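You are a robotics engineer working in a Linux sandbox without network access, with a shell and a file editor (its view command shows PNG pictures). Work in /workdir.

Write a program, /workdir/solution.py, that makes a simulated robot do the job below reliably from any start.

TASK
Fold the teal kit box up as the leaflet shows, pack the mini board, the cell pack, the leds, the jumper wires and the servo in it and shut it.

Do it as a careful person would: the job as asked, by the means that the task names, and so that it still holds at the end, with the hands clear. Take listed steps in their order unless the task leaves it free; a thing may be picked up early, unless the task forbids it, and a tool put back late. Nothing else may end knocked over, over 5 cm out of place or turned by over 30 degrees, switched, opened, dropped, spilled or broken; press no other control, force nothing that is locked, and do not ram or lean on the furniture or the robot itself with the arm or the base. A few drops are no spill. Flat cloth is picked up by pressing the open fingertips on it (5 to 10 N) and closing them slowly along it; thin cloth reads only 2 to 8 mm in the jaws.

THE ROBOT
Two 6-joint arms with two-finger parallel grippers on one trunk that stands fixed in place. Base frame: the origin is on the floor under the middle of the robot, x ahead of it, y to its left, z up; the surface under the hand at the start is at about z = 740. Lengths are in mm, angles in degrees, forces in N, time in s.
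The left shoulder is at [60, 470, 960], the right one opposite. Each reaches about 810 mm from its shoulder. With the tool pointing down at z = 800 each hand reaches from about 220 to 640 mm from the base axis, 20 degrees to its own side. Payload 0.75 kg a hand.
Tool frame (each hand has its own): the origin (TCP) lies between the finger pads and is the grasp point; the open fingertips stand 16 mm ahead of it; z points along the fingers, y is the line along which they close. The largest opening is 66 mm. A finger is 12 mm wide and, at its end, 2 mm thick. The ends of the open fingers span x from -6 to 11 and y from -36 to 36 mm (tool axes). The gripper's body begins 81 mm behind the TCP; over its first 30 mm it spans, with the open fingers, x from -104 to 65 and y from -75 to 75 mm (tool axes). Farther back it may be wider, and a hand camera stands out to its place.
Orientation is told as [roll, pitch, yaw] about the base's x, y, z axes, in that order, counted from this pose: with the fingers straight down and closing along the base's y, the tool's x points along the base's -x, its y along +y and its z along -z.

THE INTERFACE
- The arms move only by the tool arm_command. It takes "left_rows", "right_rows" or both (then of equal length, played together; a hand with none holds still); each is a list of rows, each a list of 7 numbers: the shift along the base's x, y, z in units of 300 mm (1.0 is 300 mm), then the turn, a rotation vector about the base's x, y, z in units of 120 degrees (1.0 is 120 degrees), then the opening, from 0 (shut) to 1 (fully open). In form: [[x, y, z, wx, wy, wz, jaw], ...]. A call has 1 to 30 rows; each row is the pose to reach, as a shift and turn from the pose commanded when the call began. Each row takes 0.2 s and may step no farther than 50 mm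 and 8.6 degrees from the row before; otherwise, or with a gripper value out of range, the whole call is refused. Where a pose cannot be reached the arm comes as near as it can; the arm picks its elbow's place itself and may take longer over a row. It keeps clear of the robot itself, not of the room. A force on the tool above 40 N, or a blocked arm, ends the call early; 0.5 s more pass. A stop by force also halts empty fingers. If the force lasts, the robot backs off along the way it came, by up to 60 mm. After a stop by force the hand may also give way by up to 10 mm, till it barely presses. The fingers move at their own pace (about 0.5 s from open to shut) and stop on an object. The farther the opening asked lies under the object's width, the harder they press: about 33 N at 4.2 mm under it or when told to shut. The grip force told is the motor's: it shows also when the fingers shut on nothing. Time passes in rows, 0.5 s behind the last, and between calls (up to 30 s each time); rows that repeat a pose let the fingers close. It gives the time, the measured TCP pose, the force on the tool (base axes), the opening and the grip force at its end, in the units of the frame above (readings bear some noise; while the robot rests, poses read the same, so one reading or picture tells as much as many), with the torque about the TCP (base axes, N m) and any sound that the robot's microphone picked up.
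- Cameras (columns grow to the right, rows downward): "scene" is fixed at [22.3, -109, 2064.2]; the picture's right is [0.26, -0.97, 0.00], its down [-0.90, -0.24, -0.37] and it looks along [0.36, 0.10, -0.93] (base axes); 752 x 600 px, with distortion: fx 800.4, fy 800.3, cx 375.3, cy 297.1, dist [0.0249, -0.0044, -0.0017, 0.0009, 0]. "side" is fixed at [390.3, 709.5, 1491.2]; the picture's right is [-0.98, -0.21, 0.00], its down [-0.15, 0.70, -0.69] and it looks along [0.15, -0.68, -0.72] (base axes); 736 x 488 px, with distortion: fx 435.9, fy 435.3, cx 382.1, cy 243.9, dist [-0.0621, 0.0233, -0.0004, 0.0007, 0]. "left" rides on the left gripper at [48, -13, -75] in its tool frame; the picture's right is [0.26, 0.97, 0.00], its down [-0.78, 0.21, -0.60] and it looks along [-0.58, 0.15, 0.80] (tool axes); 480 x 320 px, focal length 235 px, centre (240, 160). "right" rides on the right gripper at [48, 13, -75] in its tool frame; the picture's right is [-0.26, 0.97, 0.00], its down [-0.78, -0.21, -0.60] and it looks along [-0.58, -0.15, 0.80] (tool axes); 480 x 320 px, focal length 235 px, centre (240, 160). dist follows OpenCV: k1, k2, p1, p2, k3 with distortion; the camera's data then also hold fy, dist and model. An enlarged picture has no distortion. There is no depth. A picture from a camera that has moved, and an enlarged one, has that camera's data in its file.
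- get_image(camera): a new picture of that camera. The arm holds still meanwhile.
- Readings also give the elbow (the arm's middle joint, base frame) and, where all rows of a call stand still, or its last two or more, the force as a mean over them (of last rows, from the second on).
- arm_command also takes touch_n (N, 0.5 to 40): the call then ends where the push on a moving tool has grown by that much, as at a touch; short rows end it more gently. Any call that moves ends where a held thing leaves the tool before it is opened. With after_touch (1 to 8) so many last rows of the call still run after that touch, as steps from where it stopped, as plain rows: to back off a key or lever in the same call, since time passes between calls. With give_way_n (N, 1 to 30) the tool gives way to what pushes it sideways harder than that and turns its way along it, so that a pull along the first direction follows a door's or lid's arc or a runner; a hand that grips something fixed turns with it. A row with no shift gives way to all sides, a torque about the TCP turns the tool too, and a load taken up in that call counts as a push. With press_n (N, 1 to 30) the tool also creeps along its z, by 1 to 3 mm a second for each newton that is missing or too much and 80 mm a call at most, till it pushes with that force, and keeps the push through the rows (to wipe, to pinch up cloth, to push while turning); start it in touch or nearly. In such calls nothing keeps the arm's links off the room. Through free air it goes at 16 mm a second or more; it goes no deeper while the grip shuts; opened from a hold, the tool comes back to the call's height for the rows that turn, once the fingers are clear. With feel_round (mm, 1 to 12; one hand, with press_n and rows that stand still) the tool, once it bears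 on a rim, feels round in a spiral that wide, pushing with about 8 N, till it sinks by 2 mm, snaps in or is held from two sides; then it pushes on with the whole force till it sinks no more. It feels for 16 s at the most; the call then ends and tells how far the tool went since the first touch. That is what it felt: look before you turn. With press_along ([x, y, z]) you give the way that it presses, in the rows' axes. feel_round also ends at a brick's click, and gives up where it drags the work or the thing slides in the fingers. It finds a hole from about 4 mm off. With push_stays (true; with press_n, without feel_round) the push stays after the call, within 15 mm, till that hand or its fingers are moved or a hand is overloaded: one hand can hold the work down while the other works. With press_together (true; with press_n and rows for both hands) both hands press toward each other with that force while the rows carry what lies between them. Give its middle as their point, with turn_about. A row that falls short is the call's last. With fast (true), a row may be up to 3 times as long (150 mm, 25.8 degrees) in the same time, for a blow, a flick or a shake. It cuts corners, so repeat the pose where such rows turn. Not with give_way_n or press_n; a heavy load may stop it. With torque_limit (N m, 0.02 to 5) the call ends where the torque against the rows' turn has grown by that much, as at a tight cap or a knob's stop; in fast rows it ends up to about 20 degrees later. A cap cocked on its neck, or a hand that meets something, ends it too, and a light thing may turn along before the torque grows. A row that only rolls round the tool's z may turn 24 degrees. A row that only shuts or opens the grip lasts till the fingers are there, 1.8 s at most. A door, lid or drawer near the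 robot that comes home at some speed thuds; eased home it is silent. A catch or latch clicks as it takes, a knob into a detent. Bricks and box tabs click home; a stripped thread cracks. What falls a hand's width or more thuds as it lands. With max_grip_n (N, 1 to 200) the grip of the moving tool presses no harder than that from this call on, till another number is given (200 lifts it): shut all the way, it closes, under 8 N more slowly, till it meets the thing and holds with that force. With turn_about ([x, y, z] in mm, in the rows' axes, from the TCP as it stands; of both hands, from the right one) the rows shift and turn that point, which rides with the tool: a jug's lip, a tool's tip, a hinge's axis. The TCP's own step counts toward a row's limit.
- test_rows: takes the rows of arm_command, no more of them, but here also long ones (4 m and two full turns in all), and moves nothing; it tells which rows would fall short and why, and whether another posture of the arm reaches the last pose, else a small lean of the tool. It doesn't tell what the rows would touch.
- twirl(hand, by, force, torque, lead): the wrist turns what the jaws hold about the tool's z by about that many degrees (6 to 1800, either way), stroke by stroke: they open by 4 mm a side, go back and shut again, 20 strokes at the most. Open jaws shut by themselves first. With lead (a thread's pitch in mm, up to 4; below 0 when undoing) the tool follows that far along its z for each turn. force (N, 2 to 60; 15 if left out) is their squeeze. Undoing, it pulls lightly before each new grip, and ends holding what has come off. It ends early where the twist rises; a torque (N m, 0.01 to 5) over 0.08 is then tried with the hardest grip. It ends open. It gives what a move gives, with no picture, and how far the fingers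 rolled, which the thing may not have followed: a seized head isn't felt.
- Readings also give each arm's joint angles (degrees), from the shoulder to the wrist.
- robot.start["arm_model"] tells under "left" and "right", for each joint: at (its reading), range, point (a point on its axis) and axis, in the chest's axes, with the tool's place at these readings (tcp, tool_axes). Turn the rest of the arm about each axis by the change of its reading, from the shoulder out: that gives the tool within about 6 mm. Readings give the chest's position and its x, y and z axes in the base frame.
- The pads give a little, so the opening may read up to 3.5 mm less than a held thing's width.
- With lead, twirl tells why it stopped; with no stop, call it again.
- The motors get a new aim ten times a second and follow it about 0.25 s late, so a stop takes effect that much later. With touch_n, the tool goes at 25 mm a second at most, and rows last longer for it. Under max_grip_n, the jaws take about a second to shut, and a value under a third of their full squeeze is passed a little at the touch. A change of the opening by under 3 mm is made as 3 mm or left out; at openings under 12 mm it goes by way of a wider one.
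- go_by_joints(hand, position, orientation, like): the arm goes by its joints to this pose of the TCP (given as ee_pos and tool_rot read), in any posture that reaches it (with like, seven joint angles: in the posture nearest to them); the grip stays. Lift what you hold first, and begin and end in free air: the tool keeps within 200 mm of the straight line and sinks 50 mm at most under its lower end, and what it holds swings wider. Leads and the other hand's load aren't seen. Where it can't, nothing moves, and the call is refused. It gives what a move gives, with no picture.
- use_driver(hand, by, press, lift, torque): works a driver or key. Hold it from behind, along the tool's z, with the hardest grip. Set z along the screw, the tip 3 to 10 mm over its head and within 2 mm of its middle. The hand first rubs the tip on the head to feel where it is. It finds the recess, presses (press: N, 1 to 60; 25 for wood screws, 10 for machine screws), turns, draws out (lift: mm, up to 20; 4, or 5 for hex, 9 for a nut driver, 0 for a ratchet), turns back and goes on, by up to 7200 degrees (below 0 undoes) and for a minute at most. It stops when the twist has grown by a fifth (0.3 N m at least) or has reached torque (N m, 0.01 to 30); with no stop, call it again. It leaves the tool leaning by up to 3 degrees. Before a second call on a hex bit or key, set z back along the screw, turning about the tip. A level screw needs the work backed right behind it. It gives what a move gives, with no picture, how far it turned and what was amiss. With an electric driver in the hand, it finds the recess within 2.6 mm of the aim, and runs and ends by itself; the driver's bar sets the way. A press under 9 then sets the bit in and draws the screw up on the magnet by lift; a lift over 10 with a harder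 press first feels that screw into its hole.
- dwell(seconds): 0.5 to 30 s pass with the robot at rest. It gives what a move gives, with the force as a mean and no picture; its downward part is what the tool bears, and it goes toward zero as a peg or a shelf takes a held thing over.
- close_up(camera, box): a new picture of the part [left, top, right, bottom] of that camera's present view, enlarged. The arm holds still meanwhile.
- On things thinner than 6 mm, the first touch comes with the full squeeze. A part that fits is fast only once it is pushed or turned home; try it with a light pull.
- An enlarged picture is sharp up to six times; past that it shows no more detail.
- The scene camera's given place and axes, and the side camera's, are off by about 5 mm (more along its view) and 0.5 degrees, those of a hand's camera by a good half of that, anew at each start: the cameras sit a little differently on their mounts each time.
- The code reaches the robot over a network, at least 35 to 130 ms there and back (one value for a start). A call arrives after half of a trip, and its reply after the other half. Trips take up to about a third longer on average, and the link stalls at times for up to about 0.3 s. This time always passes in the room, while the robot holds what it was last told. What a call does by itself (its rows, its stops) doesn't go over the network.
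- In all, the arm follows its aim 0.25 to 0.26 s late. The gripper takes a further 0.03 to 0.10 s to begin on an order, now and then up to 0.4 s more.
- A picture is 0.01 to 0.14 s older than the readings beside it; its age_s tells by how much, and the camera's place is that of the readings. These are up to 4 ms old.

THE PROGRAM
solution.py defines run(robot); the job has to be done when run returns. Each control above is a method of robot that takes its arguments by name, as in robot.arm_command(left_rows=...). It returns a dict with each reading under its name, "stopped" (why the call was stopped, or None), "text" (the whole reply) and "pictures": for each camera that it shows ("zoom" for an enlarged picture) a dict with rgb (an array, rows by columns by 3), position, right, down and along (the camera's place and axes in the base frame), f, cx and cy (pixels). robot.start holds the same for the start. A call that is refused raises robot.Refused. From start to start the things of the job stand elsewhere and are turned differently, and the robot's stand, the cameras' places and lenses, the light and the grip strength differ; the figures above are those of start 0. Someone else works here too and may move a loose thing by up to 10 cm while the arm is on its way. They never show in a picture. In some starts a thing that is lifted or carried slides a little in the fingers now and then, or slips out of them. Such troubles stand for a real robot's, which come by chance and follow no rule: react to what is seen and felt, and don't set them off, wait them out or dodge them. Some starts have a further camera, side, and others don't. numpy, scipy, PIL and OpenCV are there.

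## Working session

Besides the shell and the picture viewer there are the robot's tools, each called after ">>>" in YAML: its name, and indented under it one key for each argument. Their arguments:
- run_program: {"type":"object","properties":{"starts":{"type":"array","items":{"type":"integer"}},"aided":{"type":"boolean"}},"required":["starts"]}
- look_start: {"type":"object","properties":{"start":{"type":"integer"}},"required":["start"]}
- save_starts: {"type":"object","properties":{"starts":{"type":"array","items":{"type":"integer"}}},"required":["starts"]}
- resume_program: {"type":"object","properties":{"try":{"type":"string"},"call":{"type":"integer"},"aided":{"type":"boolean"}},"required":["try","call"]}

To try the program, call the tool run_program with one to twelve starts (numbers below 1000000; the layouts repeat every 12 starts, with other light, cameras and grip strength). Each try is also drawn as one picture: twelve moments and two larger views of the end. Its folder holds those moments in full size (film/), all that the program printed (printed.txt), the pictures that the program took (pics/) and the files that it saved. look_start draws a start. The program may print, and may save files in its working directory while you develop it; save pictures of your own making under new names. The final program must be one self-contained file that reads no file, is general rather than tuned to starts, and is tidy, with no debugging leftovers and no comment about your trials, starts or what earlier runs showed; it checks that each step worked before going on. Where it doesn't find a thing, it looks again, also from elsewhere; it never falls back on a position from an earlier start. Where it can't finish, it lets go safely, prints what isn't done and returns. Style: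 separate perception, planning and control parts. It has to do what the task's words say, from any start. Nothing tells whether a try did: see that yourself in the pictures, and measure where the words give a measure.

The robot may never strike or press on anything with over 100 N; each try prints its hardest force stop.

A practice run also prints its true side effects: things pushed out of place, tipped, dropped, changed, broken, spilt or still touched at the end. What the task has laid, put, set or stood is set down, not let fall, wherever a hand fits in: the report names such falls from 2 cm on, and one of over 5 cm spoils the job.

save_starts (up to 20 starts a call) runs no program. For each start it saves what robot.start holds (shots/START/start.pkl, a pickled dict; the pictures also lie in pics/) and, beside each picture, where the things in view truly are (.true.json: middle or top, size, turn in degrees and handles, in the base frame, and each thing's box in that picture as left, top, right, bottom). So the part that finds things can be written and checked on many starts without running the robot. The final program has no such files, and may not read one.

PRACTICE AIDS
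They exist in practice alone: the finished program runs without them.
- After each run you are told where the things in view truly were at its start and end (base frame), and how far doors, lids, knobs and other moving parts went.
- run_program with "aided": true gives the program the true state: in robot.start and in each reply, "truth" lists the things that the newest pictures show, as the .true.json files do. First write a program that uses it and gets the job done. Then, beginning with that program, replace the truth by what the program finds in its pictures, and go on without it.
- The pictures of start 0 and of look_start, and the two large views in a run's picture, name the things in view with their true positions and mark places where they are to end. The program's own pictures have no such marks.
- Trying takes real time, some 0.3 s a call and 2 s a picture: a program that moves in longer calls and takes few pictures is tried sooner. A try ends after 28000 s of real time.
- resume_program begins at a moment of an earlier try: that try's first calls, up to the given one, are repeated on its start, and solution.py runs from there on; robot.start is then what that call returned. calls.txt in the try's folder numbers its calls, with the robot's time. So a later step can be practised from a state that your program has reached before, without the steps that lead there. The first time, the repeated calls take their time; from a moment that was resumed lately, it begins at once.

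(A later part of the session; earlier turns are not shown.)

```bash
cd /workdir && ls -la . dev src runs | head -120
```

```text
.:
total 44
drwxr-xr-x  8 agent agent 4096 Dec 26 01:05 .
drwxr-xr-x 22 root  root  4096 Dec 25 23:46 ..
drwxr-xr-x  3 agent agent 4096 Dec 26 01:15 dev
drwxr-xr-x  2 agent agent 4096 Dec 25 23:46 pics
drwxr-xr-x 33 agent agent 4096 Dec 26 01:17 runs
drwxr-xr-x 14 agent agent 4096 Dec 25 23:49 shots
-rw-r--r--  1 agent agent  738 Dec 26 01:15 solution.py
drwxr-xr-x  2 agent agent 4096 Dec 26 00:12 src
drwxr-xr-x  3 agent agent 4096 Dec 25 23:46 start0

dev:
total 9092
drwxr-xr-x 3 agent agent    4096 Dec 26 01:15 .
drwxr-xr-x 8 agent agent    4096 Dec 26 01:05 ..
drwxr-xr-x 2 agent agent    4096 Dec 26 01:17 __pycache__
-rw-r--r-- 1 agent agent     517 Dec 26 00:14 cal_6.pkl
-rw-r--r-- 1 agent agent    1281 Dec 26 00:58 col.py
-rw-r--r-- 1 agent agent    2089 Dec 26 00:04 dry.py
-rw-r--r-- 1 agent agent    8296 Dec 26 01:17 fold.py
-rw-r--r-- 1 agent agent     705 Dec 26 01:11 full1.py
-rw-r--r-- 1 agent agent     764 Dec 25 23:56 geo.py
-rw-r--r-- 1 agent agent    2040 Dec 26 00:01 kin.py
-rw-r--r-- 1 agent agent      94 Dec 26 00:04 last.sh
-rw-r--r-- 1 agent agent    1450 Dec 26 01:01 lay.py
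-rw-r--r-- 1 agent agent    7919 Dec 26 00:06 lib.py
-rw-r--r-- 1 agent agent     514 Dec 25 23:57 mont.py
-rw-r--r-- 1 agent agent     823 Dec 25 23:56 rect.py
-rw-r--r-- 1 agent agent 9222006 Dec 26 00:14 shots_6.pkl
-rw-r--r-- 1 agent agent    3395 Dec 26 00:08 vis.py
-rw-r--r-- 1 agent agent    6490 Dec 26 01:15 x.py

runs:
total 132
drwxr-xr-x 33 agent agent 4096 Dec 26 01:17 .
drwxr-xr-x  8 agent agent 4096 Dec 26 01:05 ..
drwxr-xr-x  4 agent agent 4096 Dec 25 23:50 002_start4
drwxr-xr-x  4 agent agent 4096 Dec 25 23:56 003_start1
drwxr-xr-x  4 agent agent 4096 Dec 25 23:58 004_start1
drwxr-xr-x  4 agent agent 4096 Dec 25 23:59 005_start1
drwxr-xr-x  4 agent agent 4096 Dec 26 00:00 006_start1
drwxr-xr-x  4 agent agent 4096 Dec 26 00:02 007_start1
drwxr-xr-x  4 agent agent 4096 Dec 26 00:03 008_start1
drwxr-xr-x  4 agent agent 4096 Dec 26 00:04 009_start1
drwxr-xr-x  4 agent agent 4096 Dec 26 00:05 010_start6
drwxr-xr-x  4 agent agent 4096 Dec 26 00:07 011_start6
drwxr-xr-x  4 agent agent 4096 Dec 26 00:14 012_start6
drwxr-xr-x  4 agent agent 4096 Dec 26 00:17 013_start6
drwxr-xr-x  4 agent agent 4096 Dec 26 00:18 014_start6
drwxr-xr-x  4 agent agent 4096 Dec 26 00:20 015_start6
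drwxr-xr-x  4 agent agent 4096 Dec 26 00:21 016_start6
drwxr-xr-x  4 agent agent 4096 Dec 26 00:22 017_start6
drwxr-xr-x  4 agent agent 4096 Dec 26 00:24 018_start6
drwxr-xr-x  4 agent agent 4096 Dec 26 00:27 019_start6
drwxr-xr-x  4 agent agent 4096 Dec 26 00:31 020_start6
drwxr-xr-x  4 agent agent 4096 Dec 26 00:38 021_start6
drwxr-xr-x  4 agent agent 4096 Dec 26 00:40 022_start6
drwxr-xr-x  4 agent agent 4096 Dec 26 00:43 023_start6
drwxr-xr-x  4 agent agent 4096 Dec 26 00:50 024_start6
drwxr-xr-x  4 agent agent 4096 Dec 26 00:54 025_start6
drwxr-xr-x  4 agent agent 4096 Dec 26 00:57 026_start6
drwxr-xr-x  4 agent agent 4096 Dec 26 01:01 027_start6
drwxr-xr-x  4 agent agent 4096 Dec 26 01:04 028_start6
drwxr-xr-x  4 agent agent 4096 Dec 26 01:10 029_start6
drwxr-xr-x  3 agent agent 4096 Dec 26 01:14 030_start6
drwxr-xr-x  4 agent agent 4096 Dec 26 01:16 031_start6
drwxr-xr-x  4 agent agent 4096 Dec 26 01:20 032_start6

src:
total 32
drwxr-xr-x 2 agent agent 4096 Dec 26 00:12 .
drwxr-xr-x 8 agent agent 4096 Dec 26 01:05 ..
-rw-r--r-- 1 agent agent 6976 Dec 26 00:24 a_base.py
-rw-r--r-- 1 agent agent 6149 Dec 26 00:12 b_see.py
-rw-r--r-- 1 agent agent 7293 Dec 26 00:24 c_control.py
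```

```bash
cd /workdir && cat src/a_base.py src/c_control.py
```

```text
import numpy as np
import cv2
from scipy.spatial.transform import Rotation

# ======================================================================== geometry helpers

TABLE = 740.0
X, Y, Z = np.eye(3)
DOWN = np.diag([-1.0, 1.0, -1.0])
HANDS = ("left", "right")


class Trouble(Exception):
    """A step could not be done."""


def unit(v):
    v = np.asarray(v, float)
    return v / np.linalg.norm(v)


def turn(rotvec):
    """Rotation matrix of a rotation vector in degrees."""
    return cv2.Rodrigues(np.radians(np.asarray(rotvec, float)))[0]


def rotvec(R):
    return Rotation.from_matrix(R).as_rotvec(degrees=True)


def cos(a):
    return np.cos(np.radians(a))


def sin(a):
    return np.sin(np.radians(a))


def about_y(a):
    c, s = cos(a), sin(a)
    return np.array([[c, 0, s], [0, 1, 0], [-s, 0, c]])


def about_z(a):
    c, s = cos(a), sin(a)
    return np.array([[c, -s, 0], [s, c, 0], [0, 0, 1]])


def wrap(a, period=360.0):
    return (a + period / 2) % period - period / 2


def tool_axes(along, closing):
    """Tool orientation with the fingers along one direction, closing nearest to another."""
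    z = unit(along)
    y = unit(np.asarray(closing, float) - np.dot(closing, z) * z)
    return np.stack([np.cross(y, z), y, z], 1)


def from_rpy(angles):
    return Rotation.from_euler("xyz", angles, degrees=True).as_matrix() @ DOWN


def to_rpy(R):
    return Rotation.from_matrix(R @ DOWN).as_euler("xyz", degrees=True)


class Frame:
    """A level frame on the table, given by x, y and a turn about the vertical."""

    def __init__(self, x, y, yaw):
        self.origin = np.array([x, y, TABLE], float)
        self.yaw = float(yaw)
        self.R = about_z(yaw)

    def at(self, *p):
        return self.origin + self.dir(*p)

    def dir(self, *d):
        return np.asarray(d[0] if len(d) == 1 else d, float) @ self.R.T

    def local(self, p):
        return (np.asarray(p, float) - self.origin) @ self.R

    def moved(self, du, dv, dyaw=0.0):
        return Frame(*self.at(du, dv, 0)[:2], self.yaw + dyaw)


# ======================================================================== arm kinematics

UPPER_ARM, FOREARM, HAND_LENGTH, ELBOW_BEND = 305.94, 300.0, 200.0, 11.31
TIP = 16.0
OPENING = 66.0
JOINT_MIN = np.array([-175, -104, 2, -175, -105, -175.0])
JOINT_MAX = np.array([175, 70, 178, 175, 126, 175.0])


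class Chain:
    """The arm as its motors read it: joint angles to the TCP and back."""

    def __init__(self, hand):
        self.sign = -1 if hand == "left" else 1
        self.shoulder = np.array([60.0, -470.0 * self.sign, 960.0])

    def links(self, q):
        """Elbow, wrist, tool orientation and the six joint axes."""
        waist = about_z(self.sign * q[0])
        elbow = self.shoulder + UPPER_ARM * (waist @ about_y(q[1] + ELBOW_BEND))[:, 2]
        fore = waist @ about_y(q[1] + q[2])
        rolled = fore @ about_z(self.sign * q[3])
        R = rolled @ about_y(q[4]) @ about_z(self.sign * q[5])
        axes = np.array([self.sign * Z, waist[:, 1], waist[:, 1], self.sign * fore[:, 2],
                         rolled[:, 1], self.sign * R[:, 2]])
        return elbow, elbow + FOREARM * fore[:, 2], R, axes

    def forward(self, q):
        _, wrist, R, _ = self.links(q)
        return wrist + HAND_LENGTH * R[:, 2], R

    def inverse(self, p, R, near=None):
        """Joint angles for a TCP pose, and the reach to spare (mm)."""
        d = p - HAND_LENGTH * R[:, 2] - self.shoulder
        spare = UPPER_ARM + FOREARM - np.linalg.norm(d)
        r = UPPER_ARM + FOREARM - max(spare, 1e-3)
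        waist = np.degrees(np.arctan2(d[1], d[0]))
        line = np.degrees(np.arctan2(np.hypot(d[0], d[1]), d[2]))
        upper = line - np.degrees(np.arccos((UPPER_ARM ** 2 + r * r - FOREARM ** 2) / (2 * UPPER_ARM * r)))
        fore = line + np.degrees(np.arccos((FOREARM ** 2 + r * r - UPPER_ARM ** 2) / (2 * FOREARM * r)))
        M = (about_z(waist) @ about_y(fore)).T @ R
        pitch = np.degrees(np.arccos(np.clip(M[2, 2], -1, 1)))
        rolls = np.degrees([np.arctan2(M[1, 2], M[0, 2]), np.arctan2(M[2, 1], -M[2, 0])])
        shoulder = upper - ELBOW_BEND
        options = []
        for flip in (0, 180):
            a, b = wrap(self.sign * (rolls + flip))
            q = np.array([self.sign * waist, shoulder, fore - shoulder, a, -pitch if flip else pitch, b])
            if near is not None:
                q[[3, 5]] = near[[3, 5]] + wrap(q[[3, 5]] - near[[3, 5]])
            options.append(q)
        if near is None:
            return min(options, key=lambda q: abs(q[3]) + 0.4 * abs(q[5]) + 1000 * (joint_margin(q) < 4)), spare
        return min(options, key=lambda q: np.abs(q - near).sum()), spare

    def statics(self, q):
        """Jacobian of the fingertips (m per rad) and the levers of the links' weights."""
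        elbow, wrist, R, axes = self.links(q)
        tip = wrist + (HAND_LENGTH + TIP) * R[:, 2]
        pivots = np.array([self.shoulder, self.shoulder, elbow, wrist, wrist, wrist])
        out = about_z(self.sign * q[0])[:, 0]
        levers = np.array([elbow - self.shoulder, wrist - elbow, HAND_LENGTH * R[:, 2]]) @ out / 300
        return np.cross(axes, tip - pivots).T / 1000, levers


class ArmModel:
    """Where the hand and its camera truly are for given joint readings.

    The errors are joint offsets (6), the shoulder's place (6), the camera's mount (6) and flex (2).
    """

    SPREAD = np.array([2.0] * 6 + [10, 10, 5, 0.5, 0.5, 1] + [3, 3, 4, 0.4, 0.4, 0.4] + [0.5, 0.5])

    def __init__(self, hand):
        self.chain = Chain(hand)
        self.errors = np.zeros(len(self.SPREAD))

    def _offsets(self, q, e):
        lever = self.chain.statics(q)[1]
        return e[:6] + [0, e[18] * (lever @ [1, 0.6, 0.2]), e[19] * (lever @ [0, 1, 0.35]), 0, 0, 0]

    def tcp(self, q, errors=None):
        e = self.errors if errors is None else errors
        p, R = self.chain.forward(q + self._offsets(q, e))
        base = turn(e[9:12])
        return self.chain.shoulder + e[6:9] + base @ (p - self.chain.shoulder), base @ R

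    def tip(self, q):
        p, R = self.tcp(q)
        return p + TIP * R[:, 2], R

    def camera(self, q, mount, errors=None):
        """Place and axes of the hand's camera; mount is its given place and axes in the tool frame."""
        e = self.errors if errors is None else errors
        p, R = self.tcp(q, e)
        return p + R @ (mount[0] + e[12:15]), R @ turn(e[15:18]) @ mount[1]

    def joints(self, tip, R, near=None):
        """Joint readings that put the fingertips at a true pose, and the reach to spare."""
        e, base = self.errors, turn(self.errors[9:12])
        p = self.chain.shoulder + base.T @ (tip - TIP * R[:, 2] - self.chain.shoulder - e[6:9])
        q, spare = self.chain.inverse(p, base.T @ R, None if near is None else near + e[:6])
        return q - self._offsets(q - e[:6], e), spare


def joint_margin(q):
    return min((q - JOINT_MIN).min(), (JOINT_MAX - q).min())


# ======================================================================== control

DEAD_BAND = np.array([0.29, 0.68, 0.47, 0.2, 0.15, 0.3])      # joint friction, degrees
STIFFNESS = np.array([85, 200, 180, 45, 150, 10.0])           # N m per radian
SAG = np.array([[0, 0, 0], [1.0, 0.3, 0.5], [0, 0.3, 0.9], [0, 0, 0], [0, 0, 0], [0, 0, 0]])
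ROW_TIME = 0.2


class Aim:
    """A way point: fingertips' middle, tool axes, opening (mm) and the force to exert (N).

    What is left out stays as it was.
    """

    def __init__(self, tip=None, R=None, jaw=None, force=None):
        self.tip = None if tip is None else np.asarray(tip, float)
        self.R = R
        self.jaw = jaw
        self.force = None if force is None else np.zeros(3) + force

    def after(self, last):
        return Aim(*(getattr(last, k) if getattr(self, k) is None else getattr(self, k)
                     for k in ("tip", "R", "jaw", "force")))

    def toward(self, other, share):
        return Aim(self.tip + share * (other.tip - self.tip),
                   turn(share * rotvec(other.R @ self.R.T)) @ self.R,
                   self.jaw + share * (other.jaw - self.jaw),
                   self.force + share * (other.force - self.force))


class Arm:
    """One arm: its latest readings, what is wanted of it and what it was last told."""

    def __init__(self, name, reading):
        self.name = name
        self.model = ArmModel(name)
        self.read(reading)
        self.trim = np.zeros(6)
        self.drag = np.zeros(6)
        self.told = self.model.chain.forward(self.q)
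        self.aim = Aim(jaw=OPENING, force=0)
        self.adopt()

    def read(self, reading):
        rough = np.delete(reading[self.name + "_joint angles"], 2)
        self.q = rough
        self.width = reading[self.name + "_width"]
        self.force = np.array(reading[self.name + "_ft_force"])
        self.read_pose = np.array(reading[self.name + "_ee_pos"]), from_rpy(reading[self.name + "_tool_rot"])

    @property
    def tip(self):
        return self.model.tip(self.q)[0]

    @property
    def R(self):
        return self.model.tip(self.q)[1]

    def adopt(self):
        """Take the place where the hand has got to as the one wanted."""
        self.aim = Aim(self.tip, self.R).after(self.aim)
        self.wanted = self.q.copy()

    def can_reach(self, tip, R, spare=8.0):
        q, left = self.model.joints(tip, R)
        return left > spare and joint_margin(q) > 4 and abs(q[4]) > 6

    def setpoint(self, q, drag, force):
        """The pose to command so that the soft joints come to q, moving against friction."""
        J, levers = self.model.chain.statics(q)
        lead = DEAD_BAND * drag - SAG @ levers + np.degrees(J.T @ force / STIFFNESS)
        return self.model.chain.forward(q + lead + self.trim)

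    def rows(self, aims):
        """For each aim: the pose to command, the aim itself, its joints and their direction of travel."""
        rows, q, drag = [], self.wanted, self.drag
        for aim in aims:
            new, spare = self.model.joints(aim.tip, aim.R, q)
            if spare < 1 or joint_margin(new) < 1:
                raise Trouble(f"the {self.name} hand cannot reach {np.round(aim.tip)}")
            drag, q = np.clip(drag + (new - q) / 0.1, -1, 1), new
            rows.append((self.setpoint(q, drag, aim.force), aim, q, drag))
        return rows


class Rig:
    """The robot's controls, in true coordinates."""

    def __init__(self, robot):
        self.robot = robot
        self.arms = {h: Arm(h, robot.start) for h in HANDS}
        self.left, self.right = self.arms["left"], self.arms["right"]
        self.reply = robot.start
        self.heard = ""

    def call(self, control, **arguments):
        self.reply = getattr(self.robot, control)(**arguments)
        if "left_ee_pos" in self.reply:
            for arm in self.arms.values():
                arm.read(self.reply)
        self.heard += self.reply.get("text", "")
        return self.reply

    def jump(self, hand, tip, R):
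        """Go by the joints through free air; this also makes the commanded pose known."""
        arm = self.arms[hand]
        q, _ = arm.model.joints(np.asarray(tip, float), R)
        p, told = arm.model.chain.forward(q)
        self.call("go_by_joints", hand=hand, position=p.tolist(), orientation=to_rpy(told).tolist(),
                  like=np.insert(q, 2, 0).tolist())
        arm.told, arm.drag, arm.trim = (p, told), np.zeros(6), np.zeros(6)
        arm.aim = Aim(force=0).after(arm.aim)
        arm.adopt()

    def move(self, speed=130.0, spin=35.0, hold=0, options=None, **paths):
        """Lead one or both hands through way points, given as left=... and right=..., in step."""
        paths = {h: p if isinstance(p, list) else [p] for h, p in paths.items()}
        fine = {h: [] for h in paths}
        last = {h: self.arms[h].aim for h in paths}
        for i in range(max(map(len, paths.values()))):
            goal = {h: p[min(i, len(p) - 1)].after(last[h]) for h, p in paths.items()}
            need = max(max(np.linalg.norm(goal[h].tip - last[h].tip) / speed,
                           np.linalg.norm(rotvec(goal[h].R @ last[h].R.T)) / spin,
                           np.linalg.norm(goal[h].force - last[h].force) / 20) for h in paths)
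            n = max(1, int(np.ceil(need / ROW_TIME - 1e-6)))
            for h in paths:
                fine[h] += [last[h].toward(goal[h], k / n) for k in range(1, n + 1)]
            last = goal
        rows = self._within_limits({h: self.arms[h].rows(fine[h]) for h in paths})
        rows = {h: r + r[-1:] * hold for h, r in rows.items()}
        count = len(next(iter(rows.values())))
        for first in range(0, count, 30):
            self._send({h: r[first:first + 30] for h, r in rows.items()}, options or {})

    def _within_limits(self, rows):
        """Split rows that step farther than the interface allows."""
        out = {h: [] for h in rows}
        before = {h: self.arms[h].told for h in rows}
        for step in zip(*rows.values()):
            shifts = {h: (r[0][0] - before[h][0], rotvec(r[0][1] @ before[h][1].T)) for h, r in zip(rows, step)}
            n = 1 + int(max(max(np.linalg.norm(d) / 47, np.linalg.norm(w) / 8.3) for d, w in shifts.values()))
            for h, row in zip(rows, step):
                (p, R), (d, w) = before[h], shifts[h]
                out[h] += [((p + d * k / n, turn(w * k / n) @ R),) + row[1:] for k in range(1, n + 1)]
                before[h] = row[0]
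        return out

    def _send(self, rows, options):
        arguments = dict(options)
        for h, part in rows.items():
            p0, R0 = self.arms[h].told
            arguments[h + "_rows"] = [
                np.r_[(p - p0) / 300, rotvec(R @ R0.T) / 120, np.clip(aim.jaw / OPENING, 0, 1)].tolist()
                for (p, R), aim, _, _ in part]
        reply = self.call("arm_command", **arguments)
        for h, part in rows.items():
            arm = self.arms[h]
            arm.told, arm.aim, arm.wanted, arm.drag = part[-1]
        if reply["stopped"] or "out of reach" in reply["text"]:
            raise Trouble(reply["stopped"] or "out of reach")

    def shift(self, hand, by, **how):
        self.move(**{hand: Aim(self.arms[hand].aim.tip + by)}, **how)
```

```bash
cd /workdir && cat dev/fold.py dev/x.py solution.py
```

```text
from x import *
def lean(B,u,v,closing):
    """Tool axes with the hand leaning so many degrees toward +u and +v, closing along an azimuth."""
    return tool_axes(-B.dir(np.tan(np.radians(u)),np.tan(np.radians(v)),1),B.dir(cos(closing),sin(closing),0))
def corner(R): return 5*abs(R[2,0])+2*abs(R[2,1])
def other(h): return 'left' if h=='right' else 'right'
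def across(h): return 0 if h=='left' else 180
def side(h): return 1 if h=='left' else -1
def ang(d,n): return d.T.get('teal kit box '+n,{}).get('now',0)
def go(d,h,P,R,jaw=0,safe=130):
    """Up, across and down to P."""
    a=d.arms[h];z=max(TABLE+safe,P[2]);up=a.aim.tip.copy();up[2]=max(up[2],z)
    over=np.r_[P[:2],z]
    if up[2]>a.aim.tip[2]+1 or a.aim.force.any(): d.move(**{h:Aim(up,force=0)})
    try:
        r=a.rows([a.aim.toward(Aim(over,R,jaw,0),k) for k in np.linspace(0,1,20)])
        ok=np.abs(r[-1][2]-a.model.joints(over,R)[0]).max()<1 and min(abs(x[2][4]) for x in r)>8
    except Trouble: ok=False
    if not ok: d.jump(h,over,R)
    d.move(speed=200,spin=40,**{h:[Aim(over,R,jaw),Aim(P)]})
def hold(d,h,B,u,v,R,force=14,safe=130):
    go(d,h,B.at(u,v,14+corner(R)),R,0,safe)
    d.move(speed=30,**{h:[Aim(B.at(u,v,corner(R)+1.5)),Aim(force=-force*Z)]})
def release(d,h,up=100):
    a=d.arms[h];a.adopt();d.move(**{h:[Aim(force=0),Aim(a.tip-a.R[:,2]*up)]})
def drag(d,B,goal,pts={'left':(0,200),'right':(0,-165)}):
    for h,(u,v) in pts.items(): hold(d,h,B,u,v,lean(B,-6,12 if h=='left' else -15,90),7)
    B=d.truebox();loc={h:B.local(d.arms[h].tip) for h in pts}
    for G in goal:
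        for h in pts: d.arms[h].adopt()
        T={h:G.at(loc[h]) for h in pts}
        d.move(speed=60,**{h:[Aim(force=unit(T[h]-d.arms[h].tip+1e-6)*4.5-7*Z),Aim(T[h])] for h in pts})
    for n in range(3):
        E={h:(T[h]-d.arms[h].tip)*[1,1,0] for h in pts}
        if max(map(np.linalg.norm,E.values()))<2: break
        d.move(speed=60,**{h:Aim(d.arms[h].aim.tip+E[h]*1.2) for h in pts})
    for h in pts: d.arms[h].adopt()
    d.move(**{h:[Aim(force=0),Aim(d.arms[h].tip+40*Z)] for h in pts})
    if DRY: d.box=G
    B=d.truebox();out('dragged',n,B.origin,B.yaw)
    return B
def lift_edge(d,h,E,inw,width,R,N,peak,stiff,press=18,safe=80):
    """Friction-lift of a flat flap by its edge E. Gives True if the finger kept its hold."""
    a=d.arms[h];o=other(h)
    off=R[:,1]*np.sign(R[:,1]@inw)*33+Z*corner(R)
    go(d,h,E-inw*7+Z*10+off,R,66,safe)
    d.move(speed=30,**{h:Aim(E-inw*7-Z*1+off,force=-2*Z)});z=(a.tip-off)[2]-TABLE;down=Z
    if z<-4.8: down=0*Z;d.move(speed=30,**{h:Aim(E-inw*7-Z*3+off,force=0)})
    d.move(speed=30,**{h:Aim(a.aim.tip+inw*7,force=inw*5-down)});a.adopt()
    d.move(**{h:Aim(force=inw*N-down),o:Aim(force=-inw*N*.7-press*Z)});p=a.tip
    def arc(t):
        ft=min(t,20)*stiff
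        return Aim(p+inw*width*(1-cos(t))+Z*width*sin(t),force=inw*(N*cos(t)+ft*sin(t))+Z*(-N*sin(t)+ft*cos(t)))
    d.move(**{h:[arc(t) for t in np.linspace(0,peak,11)[1:]]});e=(a.tip-a.aim.tip)@inw;ok=e<12
    d.log(f'lift {z:.1f} {d.box.local(p-off)} e{e:.0f}',h[0]);high=a.tip[2]-off[2]-TABLE
    d.move(**{h:[Aim(a.aim.tip-inw*8,force=0),Aim(E-inw*5+Z*max(20,high*.8)+off)],o:Aim(force=-14*Z)})
    return ok
def sweep_over(d,h,H,inw,width,R,top,k,start=16):
    """Take a raised flap with hinge point H over to the angle top and come back."""
    a=d.arms[h];o=other(h);y=R[:,1]*np.sign(R[:,1]@inw)
    P=H-inw*(width+6)+y*33+Z*corner(R);d.move(**{h:[Aim(P+Z*28,R),Aim(P),Aim(P+inw*6,force=inw*3)]})
    def at(t,f):
        low=np.interp(t,[16,90,120],[13,16,12]);jaw=np.interp(t,[50,100,140],[66,40,30])
        F=inw*f*(1 if t<90 else sin(t))+Z*f*(.3*cos(t) if t<90 else cos(t))
        P=H-inw*(1.5+width*cos(t))+Z*(width*sin(t)-low) if t<=90 else H-inw*(1.5*sin(t)+(width-low)*cos(t))+Z*((width-low)*sin(t)-1.5*cos(t))
        return Aim(P+y*jaw/2+Z*corner(R),jaw=jaw,force=F),Aim(force=-inw*(F@inw)*.7-14*Z)
    def sweep(ts,fs):
        p=[at(t,f) for t,f in zip(ts,fs)];d.move(**{h:[x[0] for x in p],o:[x[1] for x in p]})
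    need=lambda t:np.maximum(3.5,k*(.44*np.array(t)+8))
    ts=np.linspace(start,top-18,15);sweep(ts,need(ts))
    for t in(top-12,top-6,top):
        if np.linalg.norm(a.force)>23: break
        sweep([t],need([t]))
    d.log(f'over {t}',h[0])
    ok=(a.tip-a.aim.tip)[2]>-4
    if ok: ts=np.linspace(t-10,70,8);sweep(ts,np.maximum(0,(ts-90)*.1))
    d.move(**{h:Aim(np.r_[a.aim.tip[:2],TABLE+85],force=0),o:Aim(force=-12*Z)});d.log('free',h[0])
    return ok
def least(a,make,points,start=0,spare=10):
    for t in range(start,50,2):
        R=make(t)
        if all(a.can_reach(p,R,spare) for p in points): break
    return R,t
def side_wall(d,B,s,top=165):
    """s=-1 near wall (right hand), s=+1 far wall (left hand)."""
    h='left' if s>0 else 'right';o=other(h);a=d.arms[h];lu=5 if s>0 else 11
    for N in(9.5,11,8,9.5):
        B=d.truebox();v=58*s
        hold(d,o,B,-32*s,v*.8,lean(B,0,-32*s,-90*s),18,85)
        for n in range(2):
            B=d.truebox()
            R,t=least(a,lambda t:lean(B,lu*s,t*s,across(h)),[B.at(124*s,v,0),B.at(112*s,v,35)]);out('side lean',t)
            ok=lift_edge(d,h,B.at(149.5*s,v,0),B.dir(-s,0,0),58,R,N,40,.27);d.log('rest',h[0])
            if ok: break
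        hold(d,o,B,-50*s,-32*s,lean(B,-6*s,-22*s,across(h)),16,20);B=d.truebox();v=45*s
        R,t=least(a,lambda t:lean(B,(lu+2)*s,t*s,across(h)),[B.at(124*s,v,0),B.at(124*s,v,40),B.at(40*s,v,45)],16)
        if sweep_over(d,h,B.at(91.5*s,v,1.5),B.dir(-s,0,0),58,R,top,.1) or DRY: break
        go(d,h,B.at(130*s,100*s,100),R,66,100)
    return d.truebox()
def place(d,G,tol=6,**k):
    for n in range(3):
        B=d.truebox()
        if np.linalg.norm(B.origin-G.origin)<tol and abs(B.yaw-G.yaw)<2.5: break
        drag(d,B,[G],**k)
    return d.truebox()
def ear(d,B,s,f,wall=78):
    """s: side, f=-1 front (right hand), +1 back (left hand)."""
    h='left' if f>0 else 'right';o=other(h);a=d.arms[h]
    R,sl=least(a,lambda t:lean(B,0,t*f,across(h)),[B.at(s*u,f*v,z) for u,v,z in[(110,125,10),(110,125,70),(20,55,10),(95,40,28),(90,45,70)]],20)
    y=R[:,1]*np.sign(R[:,1]@B.dir(s,0,0))
    def at(t,r,z,gap,jaw,finger,force=0):
        e=B.dir(-s*sin(t),f*cos(t),0);n=B.dir(-s*cos(t),-f*sin(t),0)
        return Aim(B.at(s*(91.5+z*cos(wall)),f*78.3,z)+e*r-n*gap-finger*y*(jaw/2+1),jaw=jaw,force=n*force)
    go(d,h,at(0,46,12,42,66,1).tip,R,66,70);d.log(f'ear lean {sl}',h[0])
    d.move(speed=80,**{h:[at(t,46,12,np.interp(t,[0,90],[0,8]),np.interp(t,[60,100],[66,20]),1,1.2+t*.02) for t in(0,15,30,45,60,75,90,105)]});d.log('105',h[0])
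    d.move(speed=80,**{h:[at(t,46,12,10,20,1,0) for t in(90,70,50)]+[Aim(at(50,46,12,14,20,1).tip-R[:,2]*58)]})
    hh=28;P=at(42,42,hh,16,66,-1).tip
    d.move(**{h:[Aim(P-R[:,2]*42,jaw=66),Aim(P)]})
    d.move(speed=80,**{h:[at(t,42,hh,9,66,-1,(t-56)*.06) for t in(60,75,90,105,120)]})
    P=B.at(s*(91.5+hh*cos(wall)),f*(78.3-34),hh)
    d.move(speed=40,**{h:[Aim(P+B.dir(-s*10,0,0),jaw=44,force=0),Aim(P+B.dir(-s*4,0,0),jaw=12)]},hold=2);d.log('pinch',h[0])
    d.move(speed=80,**{h:[Aim(P+B.dir(-s*16,0,0),jaw=56),Aim(P+B.dir(-s*16,f*20,46)),Aim(P+B.dir(-s*12,f*70,50))]});d.log('off',h[0])
def front(d):
    h='right';o='left';a=d.right;B=d.truebox()
    hold(d,o,B,0,42,lean(B,0,24,180),16);B=d.truebox()
    for N in(9,7): lift_edge(d,h,B.at(0,-201.5,0),B.dir(0,1,0),110,lean(B,0,-12,90),N,42,.1);d.log('rest','r');B=d.truebox()
    def at(v,z,psi,jaw,fv=0,fz=0):
        R=lean(B,0,-psi,90)
        return Aim(B.at(0,v,z)-R[:,1]*jaw/2,R,jaw,B.dir(0,fv,fz)),Aim(force=B.dir(0,-.7*fv,-16))
    def run(tag,*P):
        p=[at(*x) for x in P];d.move(speed=90,**{h:[x[0] for x in p],o:[x[1] for x in p]});d.log(tag,'r')
    run('under',(-222,45,35,0),(-212,3,35,0),(-196,3,35,0,3))
    run('raise',(-190,30,35,0,3),(-168,62,35,0,3,1),(-136,86,35,40,3,1))
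    run('62/45',(-97,96,35,66,3))
    run('78/55',(-65,91,35,66,3,-1))
    run('80',(-42,72,35,66,2,-3))
    run('100',(-38,56,15,48,1,-3))
    run('125',(-43,39,0,41,0,-3))
    run('150',(-55,27,0,29,0,-2))
    run('170',(-66,24,0,17,0,-1))
    run('180',(-73.5,24,0,9),(-73.5,24,0,9))
    d.zoom('scene',B.at(0,-70,30),260)
    run('open',(-63,24,0,30),(-63,90,0,30))
    d.park(h);release(d,o);d.park(o);d.log('front done');d.zoom('scene',B.at(0,0,30),300)
"""experiment helpers on top of src/*"""
import glob,pickle,os,time
for _f in sorted(glob.glob('/workdir/src/[a-y]*.py')): exec(compile(open(_f).read(),_f,'exec'))
np.set_printoptions(precision=1,suppress=True,linewidth=200)
SHORT={'left side':'LS','right side':'RS','left front ear':'LFE','right front ear':'RFE','left back ear':'LBE','right back ear':'RBE','front wall':'FW','wall top':'WT','inner wall':'IW','back wall':'BW','lid':'LID','left lid wing':'LW','right lid wing':'RW','lid flap':'LF'}
q6=lambda q:np.delete(q,2)
DRY=os.getcwd()=='/tmp/dry'
def out(*a):
    with open('log.txt','a') as f: print(*a,file=f)
class XRig(Rig):
    def __init__(s,robot):
        s.worst={};s.T={};s.now={};s.n=0;s.views={c:View(p) for c,p in robot.start.get('pictures',{}).items()};super().__init__(robot);s.note(robot.start)
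    def note(s,r):
        s.now={t['name']:t for t in r.get('truth',[])} or s.now;s.T.update(s.now)
    def call(s,control,**k):
        s.n+=1;r=super().call(control,**k);s.note(r)
        if DRY:
            for h,a in s.arms.items(): a.q=q6(k['like']) if k.get('hand')==h else a.wanted
        return r
    def truebox(s):
        if DRY and hasattr(s,'box'): return s.box
        b=s.T['teal kit box'];yaw=b['yaw'];c=np.array(b['centre'])
        e=[(np.linalg.norm(np.array(t['pivot'])-c),t) for n,t in s.now.items() if n[13:] in('front wall','back wall','left side','right side')]
        A=[];W={'front wall':(0,-81.5),'back wall':(0,81.5),'left side':(-91.5,0),'right side':(91.5,0)}
        P=np.array([(0,0)]+[W[t['name'][13:]] for _,t in e],float);Q=np.array([c[:2]]+[t['pivot'][:2] for _,t in e])
        if len(P)>2:
            p,q=P-P.mean(0),Q-Q.mean(0);y2=np.degrees(np.arctan2((p[:,0]*q[:,1]-p[:,1]*q[:,0]).sum(),(p*q).sum()));yaw=np.clip(y2,yaw-.5,yaw+.5)
        o=Q.mean(0)-about_z(yaw)[:2,:2]@P.mean(0);s.box=Frame(o[0],o[1],yaw);return s.box
    def state(s):
        b=s.T.get('teal kit box')
        if not b: return ''
        d=s.box.local(b['centre'])
        return f"box {d[0]:.0f},{d[1]:.0f},{d[2]:.0f} y{b['yaw']-s.box.yaw:.0f} t{b['tilt']:.0f} "+' '.join(f"{SHORT.get(n[13:],n[13:])}={t['now']:.{1 if abs(t['now'])<9 else 0}f}" for n,t in sorted(s.now.items()) if 'now' in t and n.startswith('teal') and abs(t['now'])>.35)
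    def log(s,msg='',hs='lr'):
        if DRY:
            lim={'plat':35,'table':6,'reach':15,'lim':8,'q5':10,'leaf':20,'ands':35}
            out(msg,' '.join(f'{k}={v:.0f}' for k,v in s.worst.items() if v<lim[k[1:]]),s.where if s.worst.get('hands',99)<35 else '');s.worst={};return
        o=f"{s.n} {msg}";f=lambda v,k=0:','.join(f'{x:.{k}f}' for x in v)
        for h in hs:
            a=s.left if h=='l' else s.right
            o+=f" |{h.upper()} {f(s.box.local(a.tip),1)} e {f((a.tip-a.aim.tip)@s.box.R)} F {f(a.force@s.box.R)}"+(f" w{a.width}" if a.width>a.aim.jaw+1 else '')
        extra=[l for l in s.heard.replace('time_s','\ntime_s').split('\n') if l and not l.startswith(('time_s','left_','right_','chest','left joints','right joints','taken')) and 'f, cx' not in l];s.heard=''
        out(o,'|',s.state(),' '.join(extra)[:160])
    def _send(s,rows,options):
        if DRY:
            import col
            n=len(next(iter(rows.values())))
            for i in range(n):
                C={}
                for h,a in s.arms.items():
                    aim,q=(rows[h][i][1],rows[h][i][2]) if h in rows else (a.aim,a.wanted)
                    el,wr,_,_=a.model.chain.links(q);C[h]=np.vstack([col.hand(aim.tip,aim.R,aim.jaw),col.forearm(el,wr)])
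                    if h in rows:
                        B=col.hand(aim.tip,aim.R,aim.jaw,20)
                        for k,v in(('plat',col.platform(C[h])),('table',B[:,2].min()-740),('reach',a.model.joints(aim.tip,aim.R,q)[1]),('lim',joint_margin(q)),('q5',abs(q[4])),('leaf',(600+(C[h][:,2]-740)*.53-C[h][:,0]).min())):
                            s.worst[h[0]+k]=min(s.worst.get(h[0]+k,999),v)
                g,pt=col.gap(C['left'],C['right'])
                if g<s.worst.get('hands',999): s.worst['hands']=g;s.where=s.box.local(pt) if hasattr(s,'box') else pt
        super()._send(rows,options)
        if DRY:
            for a in s.arms.values(): a.q=a.wanted
    def zoom(s,cam,P,mm=200):
        v=s.views[cam];q=v.project(P);hw=mm/2*v.focal[0]/v.depth(P);H,W=v.rgb.shape[:2];hh=hw*H/W
        x=np.clip(q[0],hw,W-hw);y=np.clip(q[1],hh,H-hh)
        return s.call('close_up',camera=cam,box=[int(x-hw),int(y-hh),int(x+hw),int(y+hh)])['pictures']['zoom']
    def shot(s,h):
        v=View(s.call('get_image',camera=h)['pictures'][h]);a=s.arms[h];p,R=a.read_pose
        return v,a.q.copy(),((v.place-p)@R,R.T@v.axes)
    def park(s,h): s.jump(h,[330,430 if h=='left' else -430,1000],DOWN)
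    def calib(s,key):
        box=s.truebox();f=f'/workdir/dev/cal_{key}.pkl'
        s.park('left');s.park('right')
        if os.path.exists(f):
            for h,e in pickle.load(open(f,'rb')).items(): s.arms[h].model.errors=e;s.arms[h].adopt()
            return
        allshots={}
        for h,g in(('left',1),('right',-1)):
            a=s.arms[h];shots=[];nat=-55*g
            for u,v,z,tu,tv,roll in[(-40,90,130,0,.2,-60),(-60,60,110,.3,.6,-80),(40,60,120,.5,.3,-50),(60,20,110,.1,.9,-20),(-20,40,140,-.3,.8,0),(-80,0,120,-.2,.3,20),(0,20,130,.4,.5,50),(60,40,110,.6,.6,80),(-60,-20,110,.2,1,30),(0,0,100,0,.6,-30)]:
                for extra in np.arange(0,200,15):
                    P=box.at(u,v*g,z)+[-extra*.5,extra*g*.7,0];R=tool_axes([tu,-g*tv,-1],about_z(nat+roll*g)@Y)
                    if a.can_reach(P,R,15): break
                else: continue
                s.move(speed=200,spin=40,**{h:Aim(P,R,66)});shots.append(s.shot(h))
            t=time.time();out('cal',h,calibrate_arm(a.model,shots,box),a.model.errors,time.time()-t);a.adopt();s.park(h);allshots[h]=shots
        if os.getcwd()!='/tmp/dry':
            pickle.dump({h:a.model.errors for h,a in s.arms.items()},open(f,'wb'))
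            pickle.dump((allshots and {h:[(v.rgb,q,m) for v,q,m in x] for h,x in allshots.items()},box.origin,box.yaw),open(f'/workdir/dev/shots_{key}.pkl','wb'))
    def touch(s,h,depth,force):
        a=s.arms[h];s.shift(h,-depth*Z,speed=25);a.adopt();s.move(**{h:Aim(force=-force*Z)})
def experiment(f):
    def run(robot):
        import traceback
        try: f(XRig(robot))
        except Exception as e: out('ERR',repr(e),' < '.join(f'{x.name}:{x.lineno}' for x in traceback.extract_tb(e.__traceback__)[::-1]))
    return run
import sys; sys.path.insert(0,'/workdir/dev')
from fold import *
@experiment
def run(d):
    d.calib(6); B=d.truebox()
    drag(d,B,[B.moved(0,-40),Frame(425,15,0)]);B=place(d,Frame(425,15,0),10)
    d.move(right=Aim(B.at(-130,-100,130)))
    B=side_wall(d,B,-1)
    release(d,'left');B=place(d,Frame(385,12,3));d.move(left=Aim(B.at(130,120,130)))
    B=side_wall(d,B,1)
    release(d,'right');d.log('sides done');B=place(d,Frame(385,10,1),10)
    d.park('left');d.park('right')
    for f in(1,-1):
        h='left' if f>0 else 'right';o=other(h);B=d.truebox()
        hold(d,o,B,0,-f*40,lean(B,0,-f*24,across(h)),16)
        for s in(-1,1): ear(d,d.truebox(),s,f)
        d.park(h);release(d,o);d.park(o);d.log('ears done')
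    front(d)
```

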